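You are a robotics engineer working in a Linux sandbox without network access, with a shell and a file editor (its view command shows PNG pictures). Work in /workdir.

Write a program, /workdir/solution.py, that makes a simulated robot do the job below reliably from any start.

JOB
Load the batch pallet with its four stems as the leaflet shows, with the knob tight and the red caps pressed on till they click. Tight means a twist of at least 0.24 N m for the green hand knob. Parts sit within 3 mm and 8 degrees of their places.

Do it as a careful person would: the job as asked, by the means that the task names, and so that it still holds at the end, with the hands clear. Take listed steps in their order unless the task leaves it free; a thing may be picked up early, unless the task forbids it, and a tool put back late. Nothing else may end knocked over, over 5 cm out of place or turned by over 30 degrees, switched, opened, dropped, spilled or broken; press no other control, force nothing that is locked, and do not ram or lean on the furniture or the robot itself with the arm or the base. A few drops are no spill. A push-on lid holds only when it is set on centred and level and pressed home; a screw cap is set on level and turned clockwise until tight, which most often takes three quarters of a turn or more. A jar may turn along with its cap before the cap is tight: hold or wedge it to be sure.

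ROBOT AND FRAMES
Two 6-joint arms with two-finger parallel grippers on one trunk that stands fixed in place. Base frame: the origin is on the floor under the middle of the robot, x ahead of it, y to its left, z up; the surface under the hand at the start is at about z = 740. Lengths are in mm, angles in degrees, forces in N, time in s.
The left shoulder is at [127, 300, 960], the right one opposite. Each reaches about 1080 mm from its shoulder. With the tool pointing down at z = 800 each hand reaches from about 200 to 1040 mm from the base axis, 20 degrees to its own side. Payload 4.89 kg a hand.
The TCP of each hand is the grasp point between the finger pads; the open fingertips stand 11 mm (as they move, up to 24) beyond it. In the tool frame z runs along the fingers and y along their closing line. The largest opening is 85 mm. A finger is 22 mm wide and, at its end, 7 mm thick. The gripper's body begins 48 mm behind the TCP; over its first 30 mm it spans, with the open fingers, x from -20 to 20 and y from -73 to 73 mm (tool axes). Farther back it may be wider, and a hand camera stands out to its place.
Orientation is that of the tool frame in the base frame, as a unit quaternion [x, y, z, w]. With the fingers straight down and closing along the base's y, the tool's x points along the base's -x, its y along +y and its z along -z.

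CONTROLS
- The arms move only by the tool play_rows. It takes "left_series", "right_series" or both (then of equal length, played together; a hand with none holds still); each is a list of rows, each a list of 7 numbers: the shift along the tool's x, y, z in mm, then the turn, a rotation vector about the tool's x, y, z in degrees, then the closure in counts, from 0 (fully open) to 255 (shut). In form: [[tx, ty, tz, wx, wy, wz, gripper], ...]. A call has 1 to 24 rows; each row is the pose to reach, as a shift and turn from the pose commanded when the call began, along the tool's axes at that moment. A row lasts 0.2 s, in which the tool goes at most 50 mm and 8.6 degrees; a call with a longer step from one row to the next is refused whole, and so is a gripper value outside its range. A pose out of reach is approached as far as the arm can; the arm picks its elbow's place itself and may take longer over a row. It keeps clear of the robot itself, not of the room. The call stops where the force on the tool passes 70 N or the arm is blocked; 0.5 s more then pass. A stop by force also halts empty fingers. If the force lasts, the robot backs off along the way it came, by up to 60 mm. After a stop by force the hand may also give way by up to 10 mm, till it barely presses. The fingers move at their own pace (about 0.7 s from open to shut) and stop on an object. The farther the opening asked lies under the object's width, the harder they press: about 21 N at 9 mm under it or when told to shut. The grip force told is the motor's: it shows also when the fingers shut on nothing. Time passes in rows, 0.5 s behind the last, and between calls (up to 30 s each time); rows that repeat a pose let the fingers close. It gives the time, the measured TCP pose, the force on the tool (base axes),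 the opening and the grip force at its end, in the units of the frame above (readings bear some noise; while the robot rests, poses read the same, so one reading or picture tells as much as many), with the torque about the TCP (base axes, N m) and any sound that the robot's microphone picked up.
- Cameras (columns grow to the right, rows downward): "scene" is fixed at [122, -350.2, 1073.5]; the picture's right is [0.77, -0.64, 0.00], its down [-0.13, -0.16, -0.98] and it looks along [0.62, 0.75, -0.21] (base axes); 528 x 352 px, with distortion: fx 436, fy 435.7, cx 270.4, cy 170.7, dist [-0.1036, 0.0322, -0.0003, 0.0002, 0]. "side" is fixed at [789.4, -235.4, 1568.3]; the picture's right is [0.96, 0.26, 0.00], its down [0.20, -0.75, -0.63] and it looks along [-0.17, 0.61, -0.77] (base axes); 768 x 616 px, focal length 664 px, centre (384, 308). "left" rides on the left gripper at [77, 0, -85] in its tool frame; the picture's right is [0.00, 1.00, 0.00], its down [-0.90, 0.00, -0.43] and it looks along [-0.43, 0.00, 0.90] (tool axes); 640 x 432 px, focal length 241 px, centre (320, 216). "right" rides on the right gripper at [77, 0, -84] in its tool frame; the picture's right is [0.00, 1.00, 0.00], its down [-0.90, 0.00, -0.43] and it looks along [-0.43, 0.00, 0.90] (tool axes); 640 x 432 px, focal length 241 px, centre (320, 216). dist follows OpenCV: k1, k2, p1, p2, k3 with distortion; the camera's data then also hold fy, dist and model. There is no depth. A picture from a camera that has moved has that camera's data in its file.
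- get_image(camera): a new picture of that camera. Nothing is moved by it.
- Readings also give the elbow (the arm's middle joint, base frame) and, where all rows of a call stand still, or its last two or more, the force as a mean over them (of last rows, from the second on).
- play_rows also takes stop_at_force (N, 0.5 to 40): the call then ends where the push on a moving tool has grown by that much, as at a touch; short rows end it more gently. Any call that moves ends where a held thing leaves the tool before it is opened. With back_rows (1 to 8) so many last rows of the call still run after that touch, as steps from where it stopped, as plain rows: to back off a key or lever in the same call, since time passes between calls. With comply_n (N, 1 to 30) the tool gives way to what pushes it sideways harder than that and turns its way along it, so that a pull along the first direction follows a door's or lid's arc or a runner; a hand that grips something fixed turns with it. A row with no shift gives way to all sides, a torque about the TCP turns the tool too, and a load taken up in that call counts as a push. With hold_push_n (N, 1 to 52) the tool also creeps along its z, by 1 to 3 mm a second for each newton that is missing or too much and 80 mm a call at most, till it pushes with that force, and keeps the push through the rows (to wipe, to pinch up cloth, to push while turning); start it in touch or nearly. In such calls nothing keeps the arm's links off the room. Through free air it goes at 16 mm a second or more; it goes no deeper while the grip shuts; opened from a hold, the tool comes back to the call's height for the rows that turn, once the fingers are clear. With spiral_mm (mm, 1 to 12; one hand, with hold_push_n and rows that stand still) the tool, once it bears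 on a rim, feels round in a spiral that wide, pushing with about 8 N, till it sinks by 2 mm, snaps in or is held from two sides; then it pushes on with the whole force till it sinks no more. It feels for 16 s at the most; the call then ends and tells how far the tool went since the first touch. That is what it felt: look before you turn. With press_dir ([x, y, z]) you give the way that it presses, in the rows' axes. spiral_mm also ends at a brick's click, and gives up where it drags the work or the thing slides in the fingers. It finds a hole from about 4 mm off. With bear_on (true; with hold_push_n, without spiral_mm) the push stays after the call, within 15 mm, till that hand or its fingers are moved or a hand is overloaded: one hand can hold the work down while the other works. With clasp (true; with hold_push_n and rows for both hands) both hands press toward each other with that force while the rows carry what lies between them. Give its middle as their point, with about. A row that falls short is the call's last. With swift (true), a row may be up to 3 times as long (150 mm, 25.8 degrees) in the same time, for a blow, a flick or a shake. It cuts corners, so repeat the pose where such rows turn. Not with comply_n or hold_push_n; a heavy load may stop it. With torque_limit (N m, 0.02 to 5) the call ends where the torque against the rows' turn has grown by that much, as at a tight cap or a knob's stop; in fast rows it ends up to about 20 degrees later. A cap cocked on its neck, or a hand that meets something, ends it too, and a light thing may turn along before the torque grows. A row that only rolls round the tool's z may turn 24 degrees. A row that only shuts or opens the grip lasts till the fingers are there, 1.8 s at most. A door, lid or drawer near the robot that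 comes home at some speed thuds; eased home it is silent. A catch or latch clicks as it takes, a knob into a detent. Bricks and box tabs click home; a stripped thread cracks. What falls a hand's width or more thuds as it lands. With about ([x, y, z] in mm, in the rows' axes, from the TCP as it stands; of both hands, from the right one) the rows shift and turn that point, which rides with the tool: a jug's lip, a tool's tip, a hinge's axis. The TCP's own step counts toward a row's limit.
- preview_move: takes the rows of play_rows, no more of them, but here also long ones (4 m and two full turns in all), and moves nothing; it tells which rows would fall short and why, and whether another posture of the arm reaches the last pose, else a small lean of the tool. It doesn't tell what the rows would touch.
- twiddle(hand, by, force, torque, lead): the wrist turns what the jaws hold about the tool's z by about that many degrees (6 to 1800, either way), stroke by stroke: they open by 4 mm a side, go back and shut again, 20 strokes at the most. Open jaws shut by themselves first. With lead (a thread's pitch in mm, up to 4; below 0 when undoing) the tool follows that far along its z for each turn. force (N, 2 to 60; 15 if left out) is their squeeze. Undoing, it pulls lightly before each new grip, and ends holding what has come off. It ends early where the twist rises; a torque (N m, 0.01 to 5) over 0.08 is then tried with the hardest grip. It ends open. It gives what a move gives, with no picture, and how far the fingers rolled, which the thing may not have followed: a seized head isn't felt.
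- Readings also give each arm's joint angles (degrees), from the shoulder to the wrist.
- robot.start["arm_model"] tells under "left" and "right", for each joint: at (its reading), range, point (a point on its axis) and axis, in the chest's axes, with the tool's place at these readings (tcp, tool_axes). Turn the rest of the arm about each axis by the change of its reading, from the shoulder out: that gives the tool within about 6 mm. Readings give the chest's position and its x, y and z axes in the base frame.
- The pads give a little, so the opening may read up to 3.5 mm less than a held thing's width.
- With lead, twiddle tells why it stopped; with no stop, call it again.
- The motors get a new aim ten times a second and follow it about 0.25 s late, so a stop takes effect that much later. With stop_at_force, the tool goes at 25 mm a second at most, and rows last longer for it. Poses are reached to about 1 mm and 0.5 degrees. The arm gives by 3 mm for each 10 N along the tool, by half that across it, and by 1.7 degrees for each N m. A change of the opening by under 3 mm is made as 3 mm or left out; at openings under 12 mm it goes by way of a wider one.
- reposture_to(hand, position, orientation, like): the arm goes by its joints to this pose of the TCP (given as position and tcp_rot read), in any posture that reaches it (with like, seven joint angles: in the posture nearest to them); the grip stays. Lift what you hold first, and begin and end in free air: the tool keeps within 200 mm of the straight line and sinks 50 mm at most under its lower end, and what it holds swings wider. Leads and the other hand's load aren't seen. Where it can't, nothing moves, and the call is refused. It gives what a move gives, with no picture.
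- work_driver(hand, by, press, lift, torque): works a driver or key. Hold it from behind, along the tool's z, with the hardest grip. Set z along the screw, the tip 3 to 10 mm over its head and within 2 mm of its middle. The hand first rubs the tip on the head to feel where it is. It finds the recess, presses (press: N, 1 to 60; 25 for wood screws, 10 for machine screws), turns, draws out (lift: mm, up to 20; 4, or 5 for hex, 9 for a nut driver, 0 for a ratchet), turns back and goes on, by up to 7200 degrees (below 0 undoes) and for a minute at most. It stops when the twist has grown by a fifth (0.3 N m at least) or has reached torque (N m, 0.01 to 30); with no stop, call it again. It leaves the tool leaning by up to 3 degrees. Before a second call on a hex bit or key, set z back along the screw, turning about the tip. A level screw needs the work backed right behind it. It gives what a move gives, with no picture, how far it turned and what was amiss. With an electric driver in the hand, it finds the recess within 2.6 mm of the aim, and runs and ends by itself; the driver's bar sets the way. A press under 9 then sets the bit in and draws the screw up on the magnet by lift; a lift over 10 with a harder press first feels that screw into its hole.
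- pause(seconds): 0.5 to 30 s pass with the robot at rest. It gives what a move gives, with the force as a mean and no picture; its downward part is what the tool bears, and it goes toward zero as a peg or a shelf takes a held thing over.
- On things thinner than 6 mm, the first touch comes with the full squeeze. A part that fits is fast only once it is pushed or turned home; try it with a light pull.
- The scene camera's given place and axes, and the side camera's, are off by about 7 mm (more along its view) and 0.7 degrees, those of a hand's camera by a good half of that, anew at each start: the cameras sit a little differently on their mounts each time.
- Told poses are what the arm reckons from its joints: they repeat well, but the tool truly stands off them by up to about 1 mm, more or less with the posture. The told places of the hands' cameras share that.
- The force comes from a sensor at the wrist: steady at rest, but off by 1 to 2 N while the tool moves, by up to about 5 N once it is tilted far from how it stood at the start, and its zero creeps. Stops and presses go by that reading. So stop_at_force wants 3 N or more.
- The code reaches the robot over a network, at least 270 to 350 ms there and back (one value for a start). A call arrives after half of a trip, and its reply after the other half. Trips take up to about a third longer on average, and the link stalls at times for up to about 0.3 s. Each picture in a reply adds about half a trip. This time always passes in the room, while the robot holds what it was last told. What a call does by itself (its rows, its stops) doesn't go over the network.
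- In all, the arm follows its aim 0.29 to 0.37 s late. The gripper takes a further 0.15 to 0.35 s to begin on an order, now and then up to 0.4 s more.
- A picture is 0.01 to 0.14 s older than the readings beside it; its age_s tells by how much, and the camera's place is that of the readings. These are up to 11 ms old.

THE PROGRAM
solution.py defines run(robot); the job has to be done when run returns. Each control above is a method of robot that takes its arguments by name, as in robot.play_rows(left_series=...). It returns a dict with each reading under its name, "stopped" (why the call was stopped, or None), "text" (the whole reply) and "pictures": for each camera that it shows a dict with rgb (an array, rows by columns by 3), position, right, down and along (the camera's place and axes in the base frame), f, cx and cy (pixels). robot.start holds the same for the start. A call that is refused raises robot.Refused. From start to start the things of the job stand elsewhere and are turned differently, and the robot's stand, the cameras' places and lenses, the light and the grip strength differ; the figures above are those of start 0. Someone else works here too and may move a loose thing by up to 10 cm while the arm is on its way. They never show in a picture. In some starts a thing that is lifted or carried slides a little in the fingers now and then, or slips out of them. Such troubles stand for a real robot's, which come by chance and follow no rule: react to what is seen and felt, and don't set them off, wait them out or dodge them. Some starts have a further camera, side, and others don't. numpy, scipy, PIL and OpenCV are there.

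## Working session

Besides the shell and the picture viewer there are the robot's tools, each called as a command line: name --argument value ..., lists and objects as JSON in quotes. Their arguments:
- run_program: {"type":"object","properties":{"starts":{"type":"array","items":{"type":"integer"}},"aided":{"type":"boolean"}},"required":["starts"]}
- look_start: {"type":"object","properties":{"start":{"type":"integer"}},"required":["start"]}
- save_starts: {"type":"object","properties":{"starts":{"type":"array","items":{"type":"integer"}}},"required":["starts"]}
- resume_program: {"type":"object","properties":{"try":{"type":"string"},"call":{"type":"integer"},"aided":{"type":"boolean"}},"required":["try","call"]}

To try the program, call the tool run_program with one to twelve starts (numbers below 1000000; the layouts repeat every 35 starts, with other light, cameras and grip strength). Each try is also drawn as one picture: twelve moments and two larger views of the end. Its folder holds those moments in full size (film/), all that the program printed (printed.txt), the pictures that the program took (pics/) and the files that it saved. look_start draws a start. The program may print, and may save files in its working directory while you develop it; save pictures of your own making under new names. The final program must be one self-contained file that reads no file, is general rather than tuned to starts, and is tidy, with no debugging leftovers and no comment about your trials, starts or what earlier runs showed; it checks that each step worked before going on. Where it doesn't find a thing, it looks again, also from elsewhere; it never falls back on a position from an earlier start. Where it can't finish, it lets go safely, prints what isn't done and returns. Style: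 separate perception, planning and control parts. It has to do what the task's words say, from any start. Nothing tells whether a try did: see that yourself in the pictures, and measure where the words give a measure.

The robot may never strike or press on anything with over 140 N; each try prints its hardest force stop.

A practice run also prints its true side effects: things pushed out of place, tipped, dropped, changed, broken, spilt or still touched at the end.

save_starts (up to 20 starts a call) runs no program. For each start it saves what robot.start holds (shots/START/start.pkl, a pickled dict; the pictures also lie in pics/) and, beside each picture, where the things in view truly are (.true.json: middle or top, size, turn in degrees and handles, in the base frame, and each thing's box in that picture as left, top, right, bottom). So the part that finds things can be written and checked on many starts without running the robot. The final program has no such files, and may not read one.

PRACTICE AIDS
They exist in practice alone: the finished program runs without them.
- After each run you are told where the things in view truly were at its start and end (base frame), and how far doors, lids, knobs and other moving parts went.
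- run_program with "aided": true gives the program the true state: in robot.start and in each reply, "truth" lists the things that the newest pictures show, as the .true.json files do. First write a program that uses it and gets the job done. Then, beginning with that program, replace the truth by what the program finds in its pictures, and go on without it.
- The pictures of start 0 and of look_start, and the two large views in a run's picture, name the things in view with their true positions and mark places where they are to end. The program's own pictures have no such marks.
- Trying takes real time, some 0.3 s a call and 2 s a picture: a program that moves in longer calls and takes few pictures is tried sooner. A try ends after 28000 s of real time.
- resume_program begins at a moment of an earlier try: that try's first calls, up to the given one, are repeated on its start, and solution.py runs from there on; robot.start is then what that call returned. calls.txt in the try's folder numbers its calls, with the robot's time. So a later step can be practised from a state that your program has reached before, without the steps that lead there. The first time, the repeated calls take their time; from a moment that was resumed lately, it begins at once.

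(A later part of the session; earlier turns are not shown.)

```bash
cd /workdir; wc -l src/*.py; cat build.sh; cat dev/harness.py; cat dev/brief.sh; cat runs/022_start49/log.txt | tail -150
```

```text
  359 src/a_base.py
  265 src/b2_find.py
  111 src/b3_track.py
  270 src/b_see.py
  339 src/c_plan.py
  112 src/d_control.py
  426 src/e_job.py
 1882 total
#!/bin/bash
# usage: build.sh job.py [resume_try resume_call]
cd /workdir
cat src/a_base.py src/b_see.py src/b2_find.py src/b3_track.py src/c_plan.py src/d_control.py $1 > solution.py
if [ -n "$2" ]; then echo "RESUME=('$2',$3)" >> solution.py; else echo "RESUME=None" >> solution.py; fi
cat dev/harness.py >> solution.py
python3 -m py_compile solution.py


# ---- development harness (not part of the final program) ----
import pickle as _pk, traceback as _tb, time as _time
class _Rec:
    def __init__(s, robot, replay=None):
        s._r = robot; s.log = []; s.Refused = robot.Refused; s.start = robot.start; s._replay = list(replay or [])
        if replay: s.start = s._replay.pop(0)[2]
        s.log.append(('start', {}, s.start))
    def __getattr__(s, name):
        def call(**kw):
            if s._replay:
                n, k, r = s._replay.pop(0)
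                assert n == name, ('replay differs', len(s.log), n, name)
            else:
                try: r = getattr(s._r, name)(**kw)
                except s.Refused as e: r = ('refused', str(e))
            s.log.append((name, kw, r))
            if isinstance(r, tuple): raise s.Refused(r[1])
            return r
        return call
_out = open('log.txt', 'w') if not globals().get('OFFLINE') else None
def _fmt(x):
    if isinstance(x, Match): return f'{x.share:.2f}/{x.count}'
    if isinstance(x, (np.ndarray, tuple)): return '[' + ' '.join(str(_fmt(y)) for y in x) + ']'
    if isinstance(x, (float, np.floating)): return f'{x:.1f}' if abs(x) > 2 else f'{x:.2f}'
    return x
def dbg(*a):
    print(f'[{len(REC.log)-1}]' if REC else '', *map(_fmt, a), file=_out, flush=True)
REC = None
_run = run
def run(robot):
    global REC
    replay = None
    if RESUME: replay = _pk.load(open(f'/workdir/runs/{RESUME[0]}/rec.pkl', 'rb'))[:RESUME[1] + 1]
    REC = _Rec(robot, replay)
    t0 = _time.process_time()
    try: _run(REC)
    except Exception: dbg(_tb.format_exc()); print(_tb.format_exc()[-600:])
    finally:
        dbg('cpu', _time.process_time() - t0)
        _pk.dump(REC.log, open('rec.pkl', 'wb'))
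#!/bin/bash
# brief.sh run_prefix : the unusual lines of each log
for d in /workdir/runs/$1*; do echo "== $(basename $d) grip $(grep -m1 ' grip ' $d/log.txt | awk '{print $4}') $(grep cpu $d/log.txt)"
grep -E "TROUBLE|set down|vanished|slid|press (8|10|30|38)|Traceback|Error" $d/log.txt | cut -c1-${2:-90} | sed 's/stopped in row 8 (left hand)://'
grep twiddle $d/log.txt | grep -v "twiddle None" | sed 's/the twist at the wrist rose to the torque asked for//' | awk '{printf "%s ", $3} END {print " <- last twiddles"}'
done
[352]    in hand 0.33 0.26/39 [0.12 0.03 -1.03 0.00 -0.70 -0.23]
[352]    slid 0.68/51 [6.1 0.04 8.6 0.02 10.7 -0.18]
[352] insert cap [8.8 [-6.1 38.8]]
[356]    assembly 0.87/633 [0.49 0.17 -0.31 0.00 0.00 0.11]
[356]    sits stem 1.00/15 [0.29 0.04 0.02 -0.24 -0.42 178.1] 0.24 1.95
[356]    in hand 0.63 0.66/54 [-0.00 0.02 0.51 -0.00 -0.53 -0.02]
[359] peck 14.0 [0.4, -2.5, -0.6] None
[360] press 8 None None [473.2 335.9 808.6] [-0.5, -4.8, 6.6]
[361] eased [473.1 335.9 808.8] [0.9, -1.6, -1.0]
[361] height -44.1
[364]    assembly 0.89/632 [0.03 0.02 0.08 0.00 0.00 0.16]
[364]    sits stem 1.00/14 [0.08 0.42 -0.03 -0.03 -0.79 179.1] 0.10 0.91
[364]    in hand 0.46 0.59/54 [-0.14 0.27 0.41 -0.00 -2.5 -0.32]
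[364]    slid 0.71/61 [-4.0 0.38 -1.60 0.00 4.5 -1.91]
[366] peck 13.9 [0.3, -2.1, -0.5] None
[367] press 8 None None [486.8 339.2 866.5] [0.5, -4.4, 6.3]
[368] eased [486.7 340.4 866.4] [0.5, -2.5, -1.3]
[368] height 14.0
[371]    assembly 0.86/630 [0.26 0.03 -0.00 0.00 0.00 0.06]
[371]    sits stem 1.00/23 [0.40 0.03 -0.05 -0.61 0.49 178.8] 0.29 1.19
[371]    in hand 0.50 0.50/65 [-0.11 -0.02 5.1 0.00 -0.23 0.21]
[371]    slid 0.60/68 [-1.88 0.35 4.7 0.00 1.39 -1.38]
[374] peck 15.6 [1.7, -2.4, 0.4] None
[375] press 8 None None [488.0 337.1 862.4] [-3.2, 1.6, 5.3]
[376] eased [488.1 337.4 862.5] [-1.7, -0.4, 2.5]
[376] height 15.2
[377] TROUBLE the cap didn't go into its seat
[384]    assembly 0.88/2395 [-0.54 -0.29 -0.28 0.00 0.00 -0.03]
[384]    sits nest 0.89/63 [-0.22 0.06 0.23 0.50 0.25 -0.02] 0.29 0.55
[384]    sits nest 0.82/96 [-0.01 -0.19 0.35 -0.43 0.11 -0.18] 0.37 0.44
[384]    sits nest 0.89/93 [0.16 0.10 -0.16 -0.23 0.23 0.43] 0.30 0.43
[384]    sits nest 0.80/67 [0.06 -0.33 -0.55 0.44 0.16 0.22] 0.70 0.47
[384]    sits stem 0.76/108 [0.17 0.06 -0.44 0.03 0.11 179.4] 0.49 0.62
[384]    sits stem 0.92/59 [0.09 0.25 -0.30 0.19 -0.61 -178.1] 0.60 1.93
[384]    sits stem 0.92/145 [0.22 0.34 -0.02 -0.16 -0.03 -1.02] 0.50 1.02
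[384]    sits stem 0.77/180 [-0.13 0.05 -0.41 -0.02 0.80 178.2] 0.60 1.79
[384]    sits disc 0.87/430 [0.29 -0.15 -0.04 -0.15 0.49 -50.2] 0.41 0.49
[384]    sits washer 0.00/0 [0.51 0.31 0.00 0.00 0.00 -49.9] 0.60 0.00
[384]    sits knob 0.84/316 [-0.23 -0.14 0.30 -0.41 0.24 -25.0] 0.35 0.47
[384]    sits cap 0.89/119 [0.37 -0.30 -0.20 -0.15 0.21 111.1] 0.50 0.22
[384]    sits cap 0.92/104 [0.45 0.26 0.13 0.35 -0.16 90.2] 0.53 0.35
[384]    sits cap 0.93/150 [-0.58 0.05 -0.07 0.09 0.11 -160.9] 0.60 0.10
[384] insert cap [8.2 [-6.0 41.6]]
[386]    assembly 0.87/610 [0.17 0.30 0.30 0.00 0.00 0.13]
[386]    sits stem 0.90/28 [0.25 0.09 0.06 -0.62 0.50 178.0] 0.33 1.97
[386]    in hand 0.37 0.44/72 [0.01 0.07 2.8 -0.00 -0.79 -0.13]
[386]    slid 0.65/71 [5.8 0.19 8.2 -0.12 -31.4 -0.45]
[389]    assembly 0.94/459 [0.43 0.34 -0.14 0.00 0.00 0.01]
[389]    sits stem 0.87/114 [0.22 0.02 -0.35 -0.21 -0.26 178.3] 0.39 1.65
[389]    in hand 0.60 0.64/78 [-0.00 0.09 0.26 0.00 1.69 1.27]
[391] peck 16.1 [1.3, -2.3, -0.9] None
[392] press 8 stopped in row 8 (left hand): it sank and bears again, or is held from two sides; the commanded pose is now the measured one None [476.2 334.6 801.6] [0.9, -2.5, -0.6]
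[393] eased [476.2 334.7 801.6] [1.3, -2.5, -1.3]
[393] height -33.0
[396]    assembly 0.93/460 [0.12 0.20 -0.02 0.00 0.00 0.14]
[396]    sits stem 0.90/118 [0.31 0.14 -0.31 -0.26 -0.41 178.9] 0.37 1.13
[396]    in hand 0.53 0.66/73 [-0.01 0.05 0.46 -0.00 -1.22 0.83]
[398] peck 16.9 [0.8, -2.8, -0.6] None
[399] press 8 stopped in row 8 (left hand): it sank and bears again, or is held from two sides; the commanded pose is now the measured one None [476.4 335.2 801.5] [1.3, -2.6, -0.9]
[400] eased [476.4 335.2 801.5] [1.3, -2.6, -1.6]
[400] height -32.2
[403]    assembly 0.94/441 [-0.13 -0.19 -0.26 0.00 0.00 -0.01]
[403]    sits stem 0.88/118 [0.31 0.24 -0.19 -0.16 -0.41 179.2] 0.31 0.77
[403]    in hand 0.59 0.57/78 [-0.01 0.03 0.44 0.00 2.2 0.37]
[405] peck 16.9 [0.9, -2.5, -1.7] None
[406] press 8 stopped in row 8 (left hand): it sank and bears again, or is held from two sides; the commanded pose is now the measured one None [476.6 334.8 801.4] [1.6, -2.9, -0.8]
[407] eased [476.6 334.8 801.4] [1.7, -2.7, -1.3]
[407] height -32.0
[408] TROUBLE the cap didn't go into its seat
[415]    assembly 0.87/2414 [-0.71 -0.44 0.36 0.00 0.00 -0.23]
[415]    sits nest 0.93/54 [-0.32 -0.11 0.39 0.46 0.13 0.13] 0.52 0.48
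[415]    sits nest 0.78/93 [-0.17 -0.24 0.39 -0.20 0.05 0.16] 0.47 0.21
[415]    sits nest 0.86/95 [0.02 -0.01 0.26 -0.24 0.25 0.51] 0.27 0.51
[415]    sits nest 0.76/78 [0.00 -0.23 -0.55 0.33 0.12 0.40] 0.62 0.40
[415]    sits stem 0.78/111 [-0.10 0.16 0.04 0.59 0.35 178.8] 0.35 1.17
[415]    sits stem 0.89/66 [0.09 0.38 -0.03 -0.20 -0.26 -179.2] 0.53 0.80
[415]    sits stem 0.96/146 [0.27 0.32 0.21 -0.21 -0.07 -0.99] 0.56 0.99
[415]    sits stem 0.73/193 [0.10 0.25 -0.05 -0.29 0.76 179.3] 0.59 0.71
[415]    sits disc 0.88/434 [0.29 -0.11 -0.04 0.03 0.42 -50.2] 0.38 0.41
[415]    sits washer 0.00/0 [0.51 0.31 0.00 0.00 0.00 -49.9] 0.60 0.00
[415]    sits knob 0.86/316 [-0.34 -0.25 0.36 -0.58 0.48 -25.0] 0.46 0.75
[415]    sits cap 0.89/123 [0.10 -0.22 -0.08 0.01 0.12 111.5] 0.25 0.10
[415]    sits cap 0.89/104 [0.47 0.46 0.11 0.41 -0.21 91.0] 0.64 0.42
[415]    sits cap 0.94/151 [-0.54 0.08 0.00 0.51 0.01 -161.0] 0.60 0.36
[415] TROUBLE there is no room to set the cap down
[422]    assembly 0.89/2396 [0.05 -0.17 0.02 0.00 0.00 0.10]
[422]    sits nest 0.89/62 [-0.37 -0.23 0.32 0.38 0.05 0.36] 0.57 0.38
[422]    sits nest 0.91/91 [-0.26 -0.28 0.73 -0.54 0.33 -0.85] 0.77 0.85
[422]    sits nest 0.89/94 [0.04 0.01 -0.01 -0.06 0.26 0.63] 0.09 0.63
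[422]    sits nest 0.73/79 [0.02 -0.19 -0.43 0.12 0.29 0.26] 0.49 0.31
[422]    sits stem 0.80/110 [0.06 0.14 -0.36 0.06 0.04 178.7] 0.41 1.34
[422]    sits stem 0.93/61 [0.18 0.31 0.25 -0.03 -0.38 -178.3] 0.58 1.65
[422]    sits stem 0.96/144 [0.29 0.42 -0.18 0.17 -0.13 -1.31] 0.40 1.31
[422]    sits stem 0.77/191 [0.32 0.17 -0.05 -0.51 0.76 179.1] 0.52 0.85
[422]    sits disc 0.90/421 [0.26 -0.13 -0.12 -0.26 0.05 -50.2] 0.32 0.26
[422]    sits washer 0.00/0 [0.51 0.31 0.00 0.00 0.00 -49.9] 0.60 0.00
[422]    sits knob 0.86/316 [-0.17 -0.19 0.28 -0.30 0.08 -25.0] 0.34 0.30
[422]    sits cap 0.90/121 [0.27 -0.25 -0.09 0.11 0.09 111.4] 0.39 0.12
[422]    sits cap 0.89/104 [0.38 0.36 0.48 0.37 0.03 91.2] 0.72 0.33
[422]    sits cap 0.93/151 [-0.56 -0.14 -0.03 0.49 -0.19 -160.8] 0.63 0.37
[422] TROUBLE there is no room to set the cap down
[429]    assembly 0.89/2401 [-0.14 0.13 -0.11 0.00 0.00 0.02]
[429]    sits nest 0.87/55 [-0.37 -0.25 0.33 0.30 0.03 0.07] 0.58 0.30
[429]    sits nest 0.84/91 [-0.19 -0.18 0.44 -0.62 0.32 -1.12] 0.46 1.12
[429]    sits nest 0.85/93 [0.12 -0.03 -0.04 -0.29 0.17 0.23] 0.16 0.33
[429]    sits nest 0.77/80 [0.23 -0.15 -0.44 0.17 0.18 -0.03] 0.55 0.25
[429]    sits stem 0.80/110 [0.22 0.14 -0.46 0.05 -0.03 178.9] 0.53 1.14
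[429]    sits stem 0.95/61 [0.18 0.11 0.08 0.07 -0.31 -177.8] 0.30 2.2
[429]    sits stem 0.94/145 [0.22 0.31 -0.09 -0.05 -0.04 -0.88] 0.40 0.88
[429]    sits stem 0.78/189 [0.19 0.23 -0.51 -0.19 0.66 178.7] 0.74 1.29
[429]    sits disc 0.92/421 [0.27 -0.18 -0.10 -0.28 0.09 -50.2] 0.35 0.28
[429]    sits washer 0.00/0 [0.51 0.31 0.00 0.00 0.00 -49.9] 0.60 0.00
[429]    sits knob 0.84/315 [-0.14 -0.20 0.17 -0.10 0.07 -25.0] 0.28 0.12
[429]    sits cap 0.88/122 [0.33 -0.19 -0.16 0.15 0.06 111.5] 0.43 0.14
[429]    sits cap 0.90/104 [0.37 0.33 0.52 0.50 -0.01 90.9] 0.72 0.45
[429]    sits cap 0.92/151 [-0.59 0.03 -0.07 0.37 -0.07 -160.8] 0.64 0.27
[429] TROUBLE there is no room to set the cap down
[436]    assembly 0.88/2401 [-0.02 -0.01 0.00 0.00 0.00 0.06]
[436]    sits nest 0.96/54 [-0.41 -0.35 0.03 0.50 0.25 -0.18] 0.57 0.56
[436]    sits nest 0.77/92 [-0.16 -0.35 0.57 -0.35 0.28 -1.00] 0.64 1.00
[436]    sits nest 0.85/94 [0.05 0.06 -0.10 -0.02 0.18 0.24] 0.15 0.24
[436]    sits nest 0.81/77 [0.20 -0.10 -0.78 0.18 0.16 -0.02] 0.83 0.24
[436]    sits stem 0.76/112 [0.19 0.13 -0.31 0.07 0.23 179.1] 0.45 0.93
[436]    sits stem 0.94/61 [0.10 0.12 0.08 -0.09 -0.64 -178.2] 0.44 1.80
[436]    sits stem 0.94/143 [0.36 0.26 -0.25 -0.01 -0.22 -1.16] 0.42 1.16
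[436]    sits stem 0.73/188 [0.00 0.30 -0.34 -0.30 0.60 178.2] 0.68 1.79
[436]    sits disc 0.91/426 [0.26 -0.18 -0.02 -0.22 0.41 -50.2] 0.39 0.45
[436]    sits washer 0.00/0 [0.51 0.31 0.00 0.00 0.00 -49.9] 0.60 0.00
[436]    sits knob 0.84/316 [-0.25 -0.26 0.23 -0.44 0.35 -25.0] 0.34 0.56
[436]    sits cap 0.87/122 [0.38 -0.28 -0.23 -0.18 0.08 111.6] 0.51 0.16
[436]    sits cap 0.90/104 [0.34 0.30 0.92 0.12 -0.01 91.2] 1.02 0.11
[436]    sits cap 0.92/151 [-0.61 -0.02 -0.02 0.50 0.11 -160.5] 0.66 0.36
[436] TROUBLE there is no room to set the cap down
[443]    assembly 0.88/2425 [0.26 -0.05 0.04 0.00 0.00 0.04]
[443]    sits nest 0.96/54 [-0.26 -0.38 -0.02 0.49 0.21 -0.57] 0.52 0.57
[443]    sits nest 0.86/92 [-0.15 -0.43 0.55 -0.33 0.22 -0.72] 0.67 0.72
[443]    sits nest 0.84/94 [0.06 0.03 -0.11 -0.12 0.18 0.05] 0.15 0.22
[443]    sits nest 0.84/79 [0.16 -0.14 -0.77 0.15 0.17 -0.39] 0.82 0.39
[443]    sits stem 0.77/109 [0.03 0.14 -0.29 0.05 0.16 179.6] 0.36 0.39
[443]    sits stem 0.92/61 [0.06 0.40 -0.04 -0.06 -0.29 -178.9] 0.54 1.06
[443]    sits stem 0.93/144 [0.35 0.24 -0.29 -0.26 -0.19 -1.07] 0.56 1.07
[443]    sits stem 0.75/190 [0.12 0.25 -0.19 -0.34 0.53 177.8] 0.53 2.2
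[443]    sits disc 0.91/419 [0.27 -0.15 -0.11 -0.36 0.32 -50.2] 0.38 0.46
[443]    sits washer 0.00/0 [0.51 0.31 0.00 0.00 0.00 -49.9] 0.60 0.00
[443]    sits knob 0.87/316 [-0.30 -0.22 0.20 -0.26 0.50 -25.0] 0.34 0.56
[443]    sits cap 0.87/124 [0.30 -0.30 -0.29 -0.12 0.15 111.4] 0.50 0.16
[443]    sits cap 0.90/104 [0.36 0.52 0.41 0.35 0.13 91.6] 0.76 0.33
[443]    sits cap 0.93/151 [-0.57 0.06 -0.14 0.46 0.15 -160.4] 0.64 0.34
[443] TROUBLE there is no room to set the cap down
[443] cpu 56.3
```

```bash
cd /workdir; cat src/e_job.py
```

```text
# =================================================================================================
# The job
# =================================================================================================

PARKED = tool_pose((430, -400, 1100))  # where the right hand waits, out of the way
SHELF_VIEWS = [tool_pose((560, 400, 1060), 60, (15, 25)), tool_pose((450, 370, 1060), 45, (15, 15)),
               tool_pose((350, 330, 1060), 45, (15, 15)), tool_pose((420, 300, 1090), 30, (15, 25)),
               tool_pose((540, 330, 1090), 40, (15, 30))]
SURVEY_ROWS, SURVEY_COLUMNS = (430, 640, 850), (50, 290, 530, 770)
FAR, NEAR = 325.0, 225.0  # the camera's distance for an overview and for a close look
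HOVER = 15.0  # how high over the mouth of its seat a part is lined up
KNOB_TORQUES = 6 * [0.34] + 3 * [0.29]  # N m, over the 0.24 asked for; less where the fingers slip
KNOB_PITCH = 1.25
CAP_PUSHES = (23.0, 30.0)
MOST_TROUBLES = 8  # with one seat


class Stuck(Exception):
    """The job can't go on."""


class Job:
    """Works through the seats in their order, and looks again whenever a step goes wrong."""

    def __init__(self, robot):
        self.robot, self.hand, self.scene = robot, Hand(robot, "left"), Scene()
        self.planner = Planner(self.hand.linkage, self.scene)
        self.load = self.grasp = None  # the part in the hand, and how it is held
        self.clues = []  # the places where parts were last seen before they went missing

    # ---- Moving and looking

    def go(self, goal, land=True):
        """Takes the hand over all that is in the way to the goal, or only to high above it."""
        self.carry_along()
        route = self.planner.route(self.hand.aim, goal, self.hand.gap, self.load)
        if route is None:
            raise Trouble("there is no clear way")
        self.hand.follow(route if land else route[:-1])

    def carry_along(self):
        if self.load:
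            self.load.pose = self.hand.aim @ self.grasp.held

    def look(self):
        view = self.hand.look()
        self.carry_along()
        self.clues += drop_vanished(self.scene, view, self.load)
        return view

    def views_of(self, point, distance, yaws):
        """Views of the point with the hand turned so, as far as they can be had."""
        views = []
        for yaw in yaws:
            pose = self.planner.viewpoint(np.asarray(point), distance, yaw)
            if pose is not None and self.planner.route(self.hand.aim, pose, self.hand.gap) is not None:
                self.go(pose)
                views.append(self.look())
        return views

    # ---- Finding things

    def prepare(self):
        """Finds the shelf, the pallet and the parts, and calibrates the camera on the pallet."""
        scene, hand = self.scene, self.hand
        Hand(self.robot, "right").move(PARKED)
        views = []
        for pose in SHELF_VIEWS:
            if scene.shelf is None:
                hand.move(pose)
                views.append(hand.look())
                scene.shelf = find_shelf(views[-3:]) if len(views) >= 3 else None
        for yaw in (0, 90, -90):
            views = self.survey(yaw)
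            scene.pallet = find_pallet(views, scene.table)
            if scene.pallet:
                close = self.views_of(scene.pallet.middle - 18 * UP, NEAR, (-90, 0, 90))
                if calibrate(scene.pallet, close, views):
                    return self.search(views + close)
                scene.pallet = None
        raise Stuck("the pallet was not found")

    def survey(self, yaw):
        """Views of the whole station, row by row from the front, so that the back is known in time."""
        views = []
        for row, x in enumerate(SURVEY_ROWS):
            for y in SURVEY_COLUMNS[::(-1) ** row]:
                views += self.views_of((x, y, self.scene.table), FAR, [yaw])
            if row and views:
                self.hand.camera.wood = wood_tint(views, self.scene.table)
                self.scene.floor = Floor(views, self.scene.table, self.scene.things)
        return views

    def examine(self, views):
        """Finds missing parts in the views, with closer looks in doubt; tells whether all are known."""
        for point in find_parts(self.scene, views):
            if self.scene.missing():
                close = self.views_of(point, NEAR, (-40, 40))
                find_parts(self.scene, close)
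                views += close
        return not self.scene.missing()

    def search(self, overview=()):
        """Looks for the missing parts: near where they were last seen, then all over."""
        scene = self.scene
        while self.clues and scene.missing():
            x, y, _ = self.clues.pop()
            self.examine(self.views_of((x, y, scene.table), FAR, (-60, 0, 60)))
        for yaw in (0, 90, -90):
            if scene.missing():
                views = overview if overview and not yaw else self.survey(yaw)
                scene.floor = Floor(views, scene.table, scene.things)
                self.examine(views)
                scene.floor = Floor(views, scene.table, scene.things)
        self.clues = []
        dbg('loose', [(t.kind.name, t.middle.round().tolist(), round(tilt_of(t.pose))) for t in scene.loose])
        if scene.missing():
            raise Stuck("not found: " + ", ".join(kind.name for kind in scene.missing()))
        for seat, part in product(scene.seats, list(scene.loose)):
            if (part.kind is seat.kind and not seat.part and (not seat.base or seat.base.part)
                    and part is not self.load and offset_from_seat(scene, seat, part.pose)[0] < 2.5):
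                self.enter(seat, part)

    def inspect(self):
        """Views the pallet from three sides, and gives up the seats whose parts don't sit right."""
        scene = self.scene
        views = self.views_of(scene.pallet.middle, NEAR + 40, (-80, 0, 80))
        if not views or not track_assembly(scene, views):
            if not (refind_assembly(scene, views) or refind_assembly(scene, self.survey(0))):
                raise Stuck("the pallet was lost from sight")
            views = self.views_of(scene.pallet.middle, NEAR + 40, (-80, 0, 80))
            track_assembly(scene, views)
        for seat in scene.seats:
            if seat.part and ((seat.base and not seat.base.part)
                              or sits_right(scene, seat, views) is False):
                self.clues.append(seat.part.middle)
                seat.part, seat.done = None, False

    def forget(self, part):
        if part in self.scene.loose:
            self.scene.loose.remove(part)
            self.clues.append(part.middle)

    def enter(self, seat, part):
        self.scene.loose.remove(part)
        seat.part = part
        part.pose = placed(*part.pose[:2, 3], self.scene.pose_of(seat)[2, 3], part.yaw)

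    # ---- Taking and putting

    def pick(self, seat):
        """Takes a part for the seat."""
        scene, hand = self.scene, self.hand
        part, grasp = self.planner.choice(seat)
        if grasp is None or tilt_of(part.pose) > 10:
            views = self.views_of(part.middle, NEAR, (-40, 40))
            self.forget(part)
            self.examine(views)
            self.search()
            part, grasp = self.planner.choice(seat)
        for _ in range(3):
            if grasp is None:
                raise Trouble(f"there is no room to take the {part.kind.name}")
            dbg('pick', part.kind.name, part.middle, yaw_and_lean(part.pose @ inverse(grasp.held)), grasp.opening, grasp.direct)
            hand.open_to(grasp.opening)
            self.go(backed(part.pose @ inverse(grasp.held)))
            planned = part.pose
            if not track_part(scene, part, [self.look()]) or part not in scene.loose:
                self.forget(part)
            if scene.missing():
                raise Trouble("a part is no longer where it was")
            change = as_step(inverse(planned) @ part.pose)
            if np.linalg.norm(change[:3]) < 3 and np.linalg.norm(change[3:]) < 8:
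                return self.take(part, grasp)
            grasp = self.planner.grasp(part, seat)
        raise Trouble(f"the {part.kind.name} doesn't stay put")

    def take(self, part, grasp):
        """From the stand-off, feels its way to the grasp and closes on the part."""
        hand, goal = self.hand, part.pose @ inverse(grasp.held)
        hand.move(backed(goal, STAND_OFF - 4))
        hand.feel(goal, stride=4)
        if (inverse(hand.pose) @ goal)[2, 3] > 2:
            raise Trouble(f"the fingers met something on the way to the {part.kind.name}")
        hand.open_to(0)
        hand.clicked = False
        dbg('grip', hand.gap, hand.reply['left_gripper_force'], hand.reply['left_ft_force'])
        if abs(hand.gap - grasp.width) > 3.5:
            raise Trouble(f"the fingers got no proper hold of the {part.kind.name}")
        view = hand.look()
        x, _, z = (inverse(view.tool) @ goal)[:3, 3]
        held = shift(x, 0, z) @ grasp.held
        seen = pose_in_hand(self.scene, part, held, view, lifted=False)
        self.load, self.grasp = part, replace(grasp, held=held if seen is None else seen)

    def check_load(self, view):
        """Finds how the load lies in the fingers now."""
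        held = pose_in_hand(self.scene, self.load, self.grasp.held, view, lifted=True)
        if held is None or self.hand.gap < self.grasp.width - 4:
            raise Trouble(f"the {self.load.kind.name} doesn't lie in the fingers as it should")
        self.grasp = replace(self.grasp, held=held)
        self.carry_along()

    def let_go(self):
        self.hand.open_to(self.grasp.width + RELEASE)
        self.load = None
        self.hand.move(backed(self.hand.aim))

    def set_down(self):
        """Puts the load on a roomy place on the table, to be taken anew."""
        hand, part = self.hand, self.load
        place = self.planner.onto_table(part, self.grasp)
        if place is None:
            raise Trouble(f"there is no room to set the {part.kind.name} down")
        dbg('set down', place[:3, 3])
        self.go(raised(place @ inverse(self.grasp.held), HOVER), land=False)
        self.check_load(self.look())
        goal = place @ inverse(self.grasp.held)
        hand.move(raised(goal, hand.aim[2, 3] - goal[2, 3]))
        if hand.feel(raised(goal, 6), stride=4):
            hand.feel(raised(goal, -6))
        if hand.pose[2, 3] - goal[2, 3] > 5:
            raise Trouble(f"the {part.kind.name} met something over the table")
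        self.let_go()
        part.pose = place
        if not track_part(self.scene, part, [self.look()]):
            self.forget(part)

    def line_up(self, seat):
        """Looks at the seat and at the load."""
        view = self.look()
        if not track_assembly(self.scene, [view]):
            raise Trouble("the pallet is no longer where it was")
        if seat.base:
            sits_right(self.scene, seat.base, [view])
        self.check_load(view)

    def insert(self, seat):
        """Brings the load over its seat and feels it in."""
        scene, hand, part = self.scene, self.hand, self.load
        place = self.planner.onto_seat(part, self.grasp, seat)
        if place is None:
            return self.set_down()
        spin = inverse(scene.pose_of(seat)) @ place

        def tool_for(local):
            return scene.pose_of(seat) @ local @ spin @ inverse(self.grasp.held)

        def height():
            return (inverse(scene.pose_of(seat)) @ hand.pose @ self.grasp.held)[2, 3]

        dbg('insert', part.kind.name, yaw_and_lean(tool_for(np.eye(4))))
        self.go(tool_for(shift(z=seat.way_in + HOVER)), land=False)
        if height() > seat.way_in + HOVER + 8:
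            self.line_up(seat)
            hand.move(tool_for(shift(z=height())))
        for attempt in range(3):
            if not hand.feel(tool_for(shift(z=seat.way_in + HOVER)), stride=4):
                raise Trouble(f"the {part.kind.name} met something over its seat")
            self.line_up(seat)
            if seat.kind is STEM:
                corners = self.planner.corners(part, self.grasp, seat, spin)
                self.enter_by_corner(tool_for, seat.way_in, corners[attempt % len(corners)])
            else:
                hand.move(tool_for(shift(z=seat.way_in + 2)))
                hand.feel(tool_for(shift(z=-5)))
                dbg('peck', height(), hand.reply['left_ft_force'], hand.reply.get('heard'))
                if height() > seat.way_in - 2.5:
                    hand.press(8, spiral_mm=3)
                elif height() > 1.8 and seat.kind not in (KNOB, CAP):
                    hand.press(10)
            dbg('height', height())
            if -3 < height() < (seat.way_in - 2.5 if seat.kind in (KNOB, CAP) else 2.5):
                part.pose = hand.pose @ self.grasp.held
                return self.enter(seat, part)
            hand.move(raised(hand.aim, seat.way_in + 3 - height()))
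        raise Trouble(f"the {part.kind.name} didn't go into its seat")

    def enter_by_corner(self, tool_for, rim, corner):
        """Dips a corner of the stem's foot in, slides it to the walls, and rights it as it sinks."""
        hand = self.hand
        above = tool_for(tipped(corner, -2, rim + 2))
        hand.move(above)
        hand.feel(tool_for(tipped(corner, -2, rim - 5)))
        level = rim + 2 + hand.pose[2, 3] - above[2, 3]
        hand.follow([tool_for(tipped(corner, aside, level + 0.2)) for aside in (-1, 0, 1)])
        dbg('corner', corner, level, hand.reply['left_ft_force'])
        if hand.play([tool_for(tipped(corner, *station)) for station in
                      np.linspace((1, level, 1), (0.4, rim - 5.5, 0), 9)[1:]], stop_at_force=7):
            hand.feel(tool_for(shift(z=-4)))

    # ---- Fastening

    def tighten(self, seat):
        """Screws the knob down till it has stood the torque in two grips running."""
        hand, stood = self.hand, 0
        for torque in KNOB_TORQUES:
            stood = stood + 1 if hand.twiddle(720, force=20, torque=torque, lead=KNOB_PITCH) else 0
            dbg('twiddle', hand.reply['stopped'], hand.reply.get('fingers rolled'), (inverse(self.scene.pose_of(seat)) @ hand.pose @ self.grasp.held)[:3, 3], yaw_and_lean(hand.pose), hand.gap, hand.reply.get('heard'))
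            if stood > 1 and hand.reply["fingers rolled"] < 30:
                return
            hand.open_to(self.grasp.width + RELEASE)
            x, y, _ = self.scene.pose_of(seat)[:3, 3]
            hand.move(tool_pose((x, y, hand.aim[2, 3]), 0))
            hand.open_to(0)
            if abs(hand.gap - self.grasp.width) > 3.5:
                raise Trouble("the knob is not between the fingers")
        raise Trouble("the knob didn't get tight")

    def click(self, seat):
        """Presses the cap on: by its sides and, if they slip, with the fingertips from above."""
        hand = self.hand
        for force in CAP_PUSHES:
            if not hand.clicked:
                hand.press(force)
        seat.done = hand.clicked
        self.let_go()
        if seat.done:
            return
        hand.open_to(0)
        top = apply(self.scene.pose_of(seat), (0, 0, CAP.shape.skin[:, 2].max() + fingertip(0)))
        tool = tool_pose(top, yaw_and_lean(hand.aim)[0])
        self.go(raised(tool, HOVER))
        hand.feel(raised(tool, -2))
        hand.press(CAP_PUSHES[-1] + 8)
        seat.done = hand.clicked or abs(hand.pose[2, 3] - top[2]) < 1.5
        hand.move(raised(tool, HOVER))
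        hand.open_to(self.grasp.width + RELEASE)
        hand.move(raised(tool, STAND_OFF - HOVER))
        if not seat.done:
            raise Trouble("the cap didn't click")

    # ---- The steps

    def serve(self, seat):
        """Takes the seat one step toward being done."""
        if self.load and (seat.part or self.load.kind is not seat.kind):
            return self.set_down()
        if not seat.part:
            if not self.load:
                self.pick(seat)
            if self.grasp.direct:
                self.insert(seat)
            else:
                self.set_down()
        elif seat.kind in (KNOB, CAP):
            grasp = self.planner.grasp(seat.part, seat)
            if grasp is None:
                raise Trouble(f"there is no room to take hold of the {seat.kind.name}")
            self.hand.open_to(grasp.opening)
            self.go(backed(seat.part.pose @ inverse(grasp.held)))
            self.take(seat.part, grasp)
        else:
            seat.done = True
        if seat.part and self.load:
            self.load = None
            if seat.kind is CAP:
                self.click(seat)
            else:
                if seat.kind is KNOB:
                    self.tighten(seat)
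                self.let_go()
            seat.done = True
            views = [self.look()]
            if not (track_assembly(self.scene, views) and sits_right(self.scene, seat, views)):
                self.inspect()

    def recover(self, troubles):
        """Gets clear after a trouble and takes stock; a load that keeps failing is set down."""
        hand = self.hand
        if self.load and hand.gap < self.grasp.width - 4:
            self.carry_along()
            self.forget(self.load)
            self.load = None
        elif self.load:
            self.grasp = replace(self.grasp, direct=self.grasp.direct and troubles % 2 == 1)
        else:
            if hand.closure == 255:
                hand.open_to(hand.gap + RELEASE)
            if hand.aim[2, 3] < self.scene.table + 140:
                hand.move(backed(hand.aim, 40))
        self.inspect()

    def work(self):
        scene, troubles, inspected = self.scene, Counter(), False
        self.prepare()
        while not inspected:
            seat = next((seat for seat in scene.seats if not seat.done), None)
            try:
                if scene.missing() and not self.load:
                    self.search()
                elif seat:
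                    self.serve(seat)
                else:
                    self.inspect()
                    inspected = all(seat.done for seat in scene.seats)
            except Trouble as trouble:
                print(f"Looking again: {trouble}.")
                dbg('TROUBLE', trouble)
                troubles[seat] += 1
                if troubles[seat] > MOST_TROUBLES:
                    raise Stuck(trouble) from trouble
                self.recover(troubles[seat])

    def withdraw(self):
        """Lets go of any load on the table and lifts the hand clear."""
        if self.load:
            self.set_down()
        self.go(raised(self.hand.aim, max(self.scene.table + 240 - self.hand.aim[2, 3], 0)))


def run(robot):
    job = Job(robot)
    try:
        job.work()
    except (Stuck, Trouble, robot.Refused) as reason:
        print(f"Stopped: {reason}.")
    try:
        job.withdraw()
    except (Trouble, robot.Refused) as reason:
        print(f"The hand stays where it is: {reason}.")
    left = Counter(seat.kind.name for seat in job.scene.seats if not seat.done)
    print("Not done: " + ", ".join(f"{count} x {name}" for name, count in left.items()) if left
          else "The pallet is loaded.")
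```

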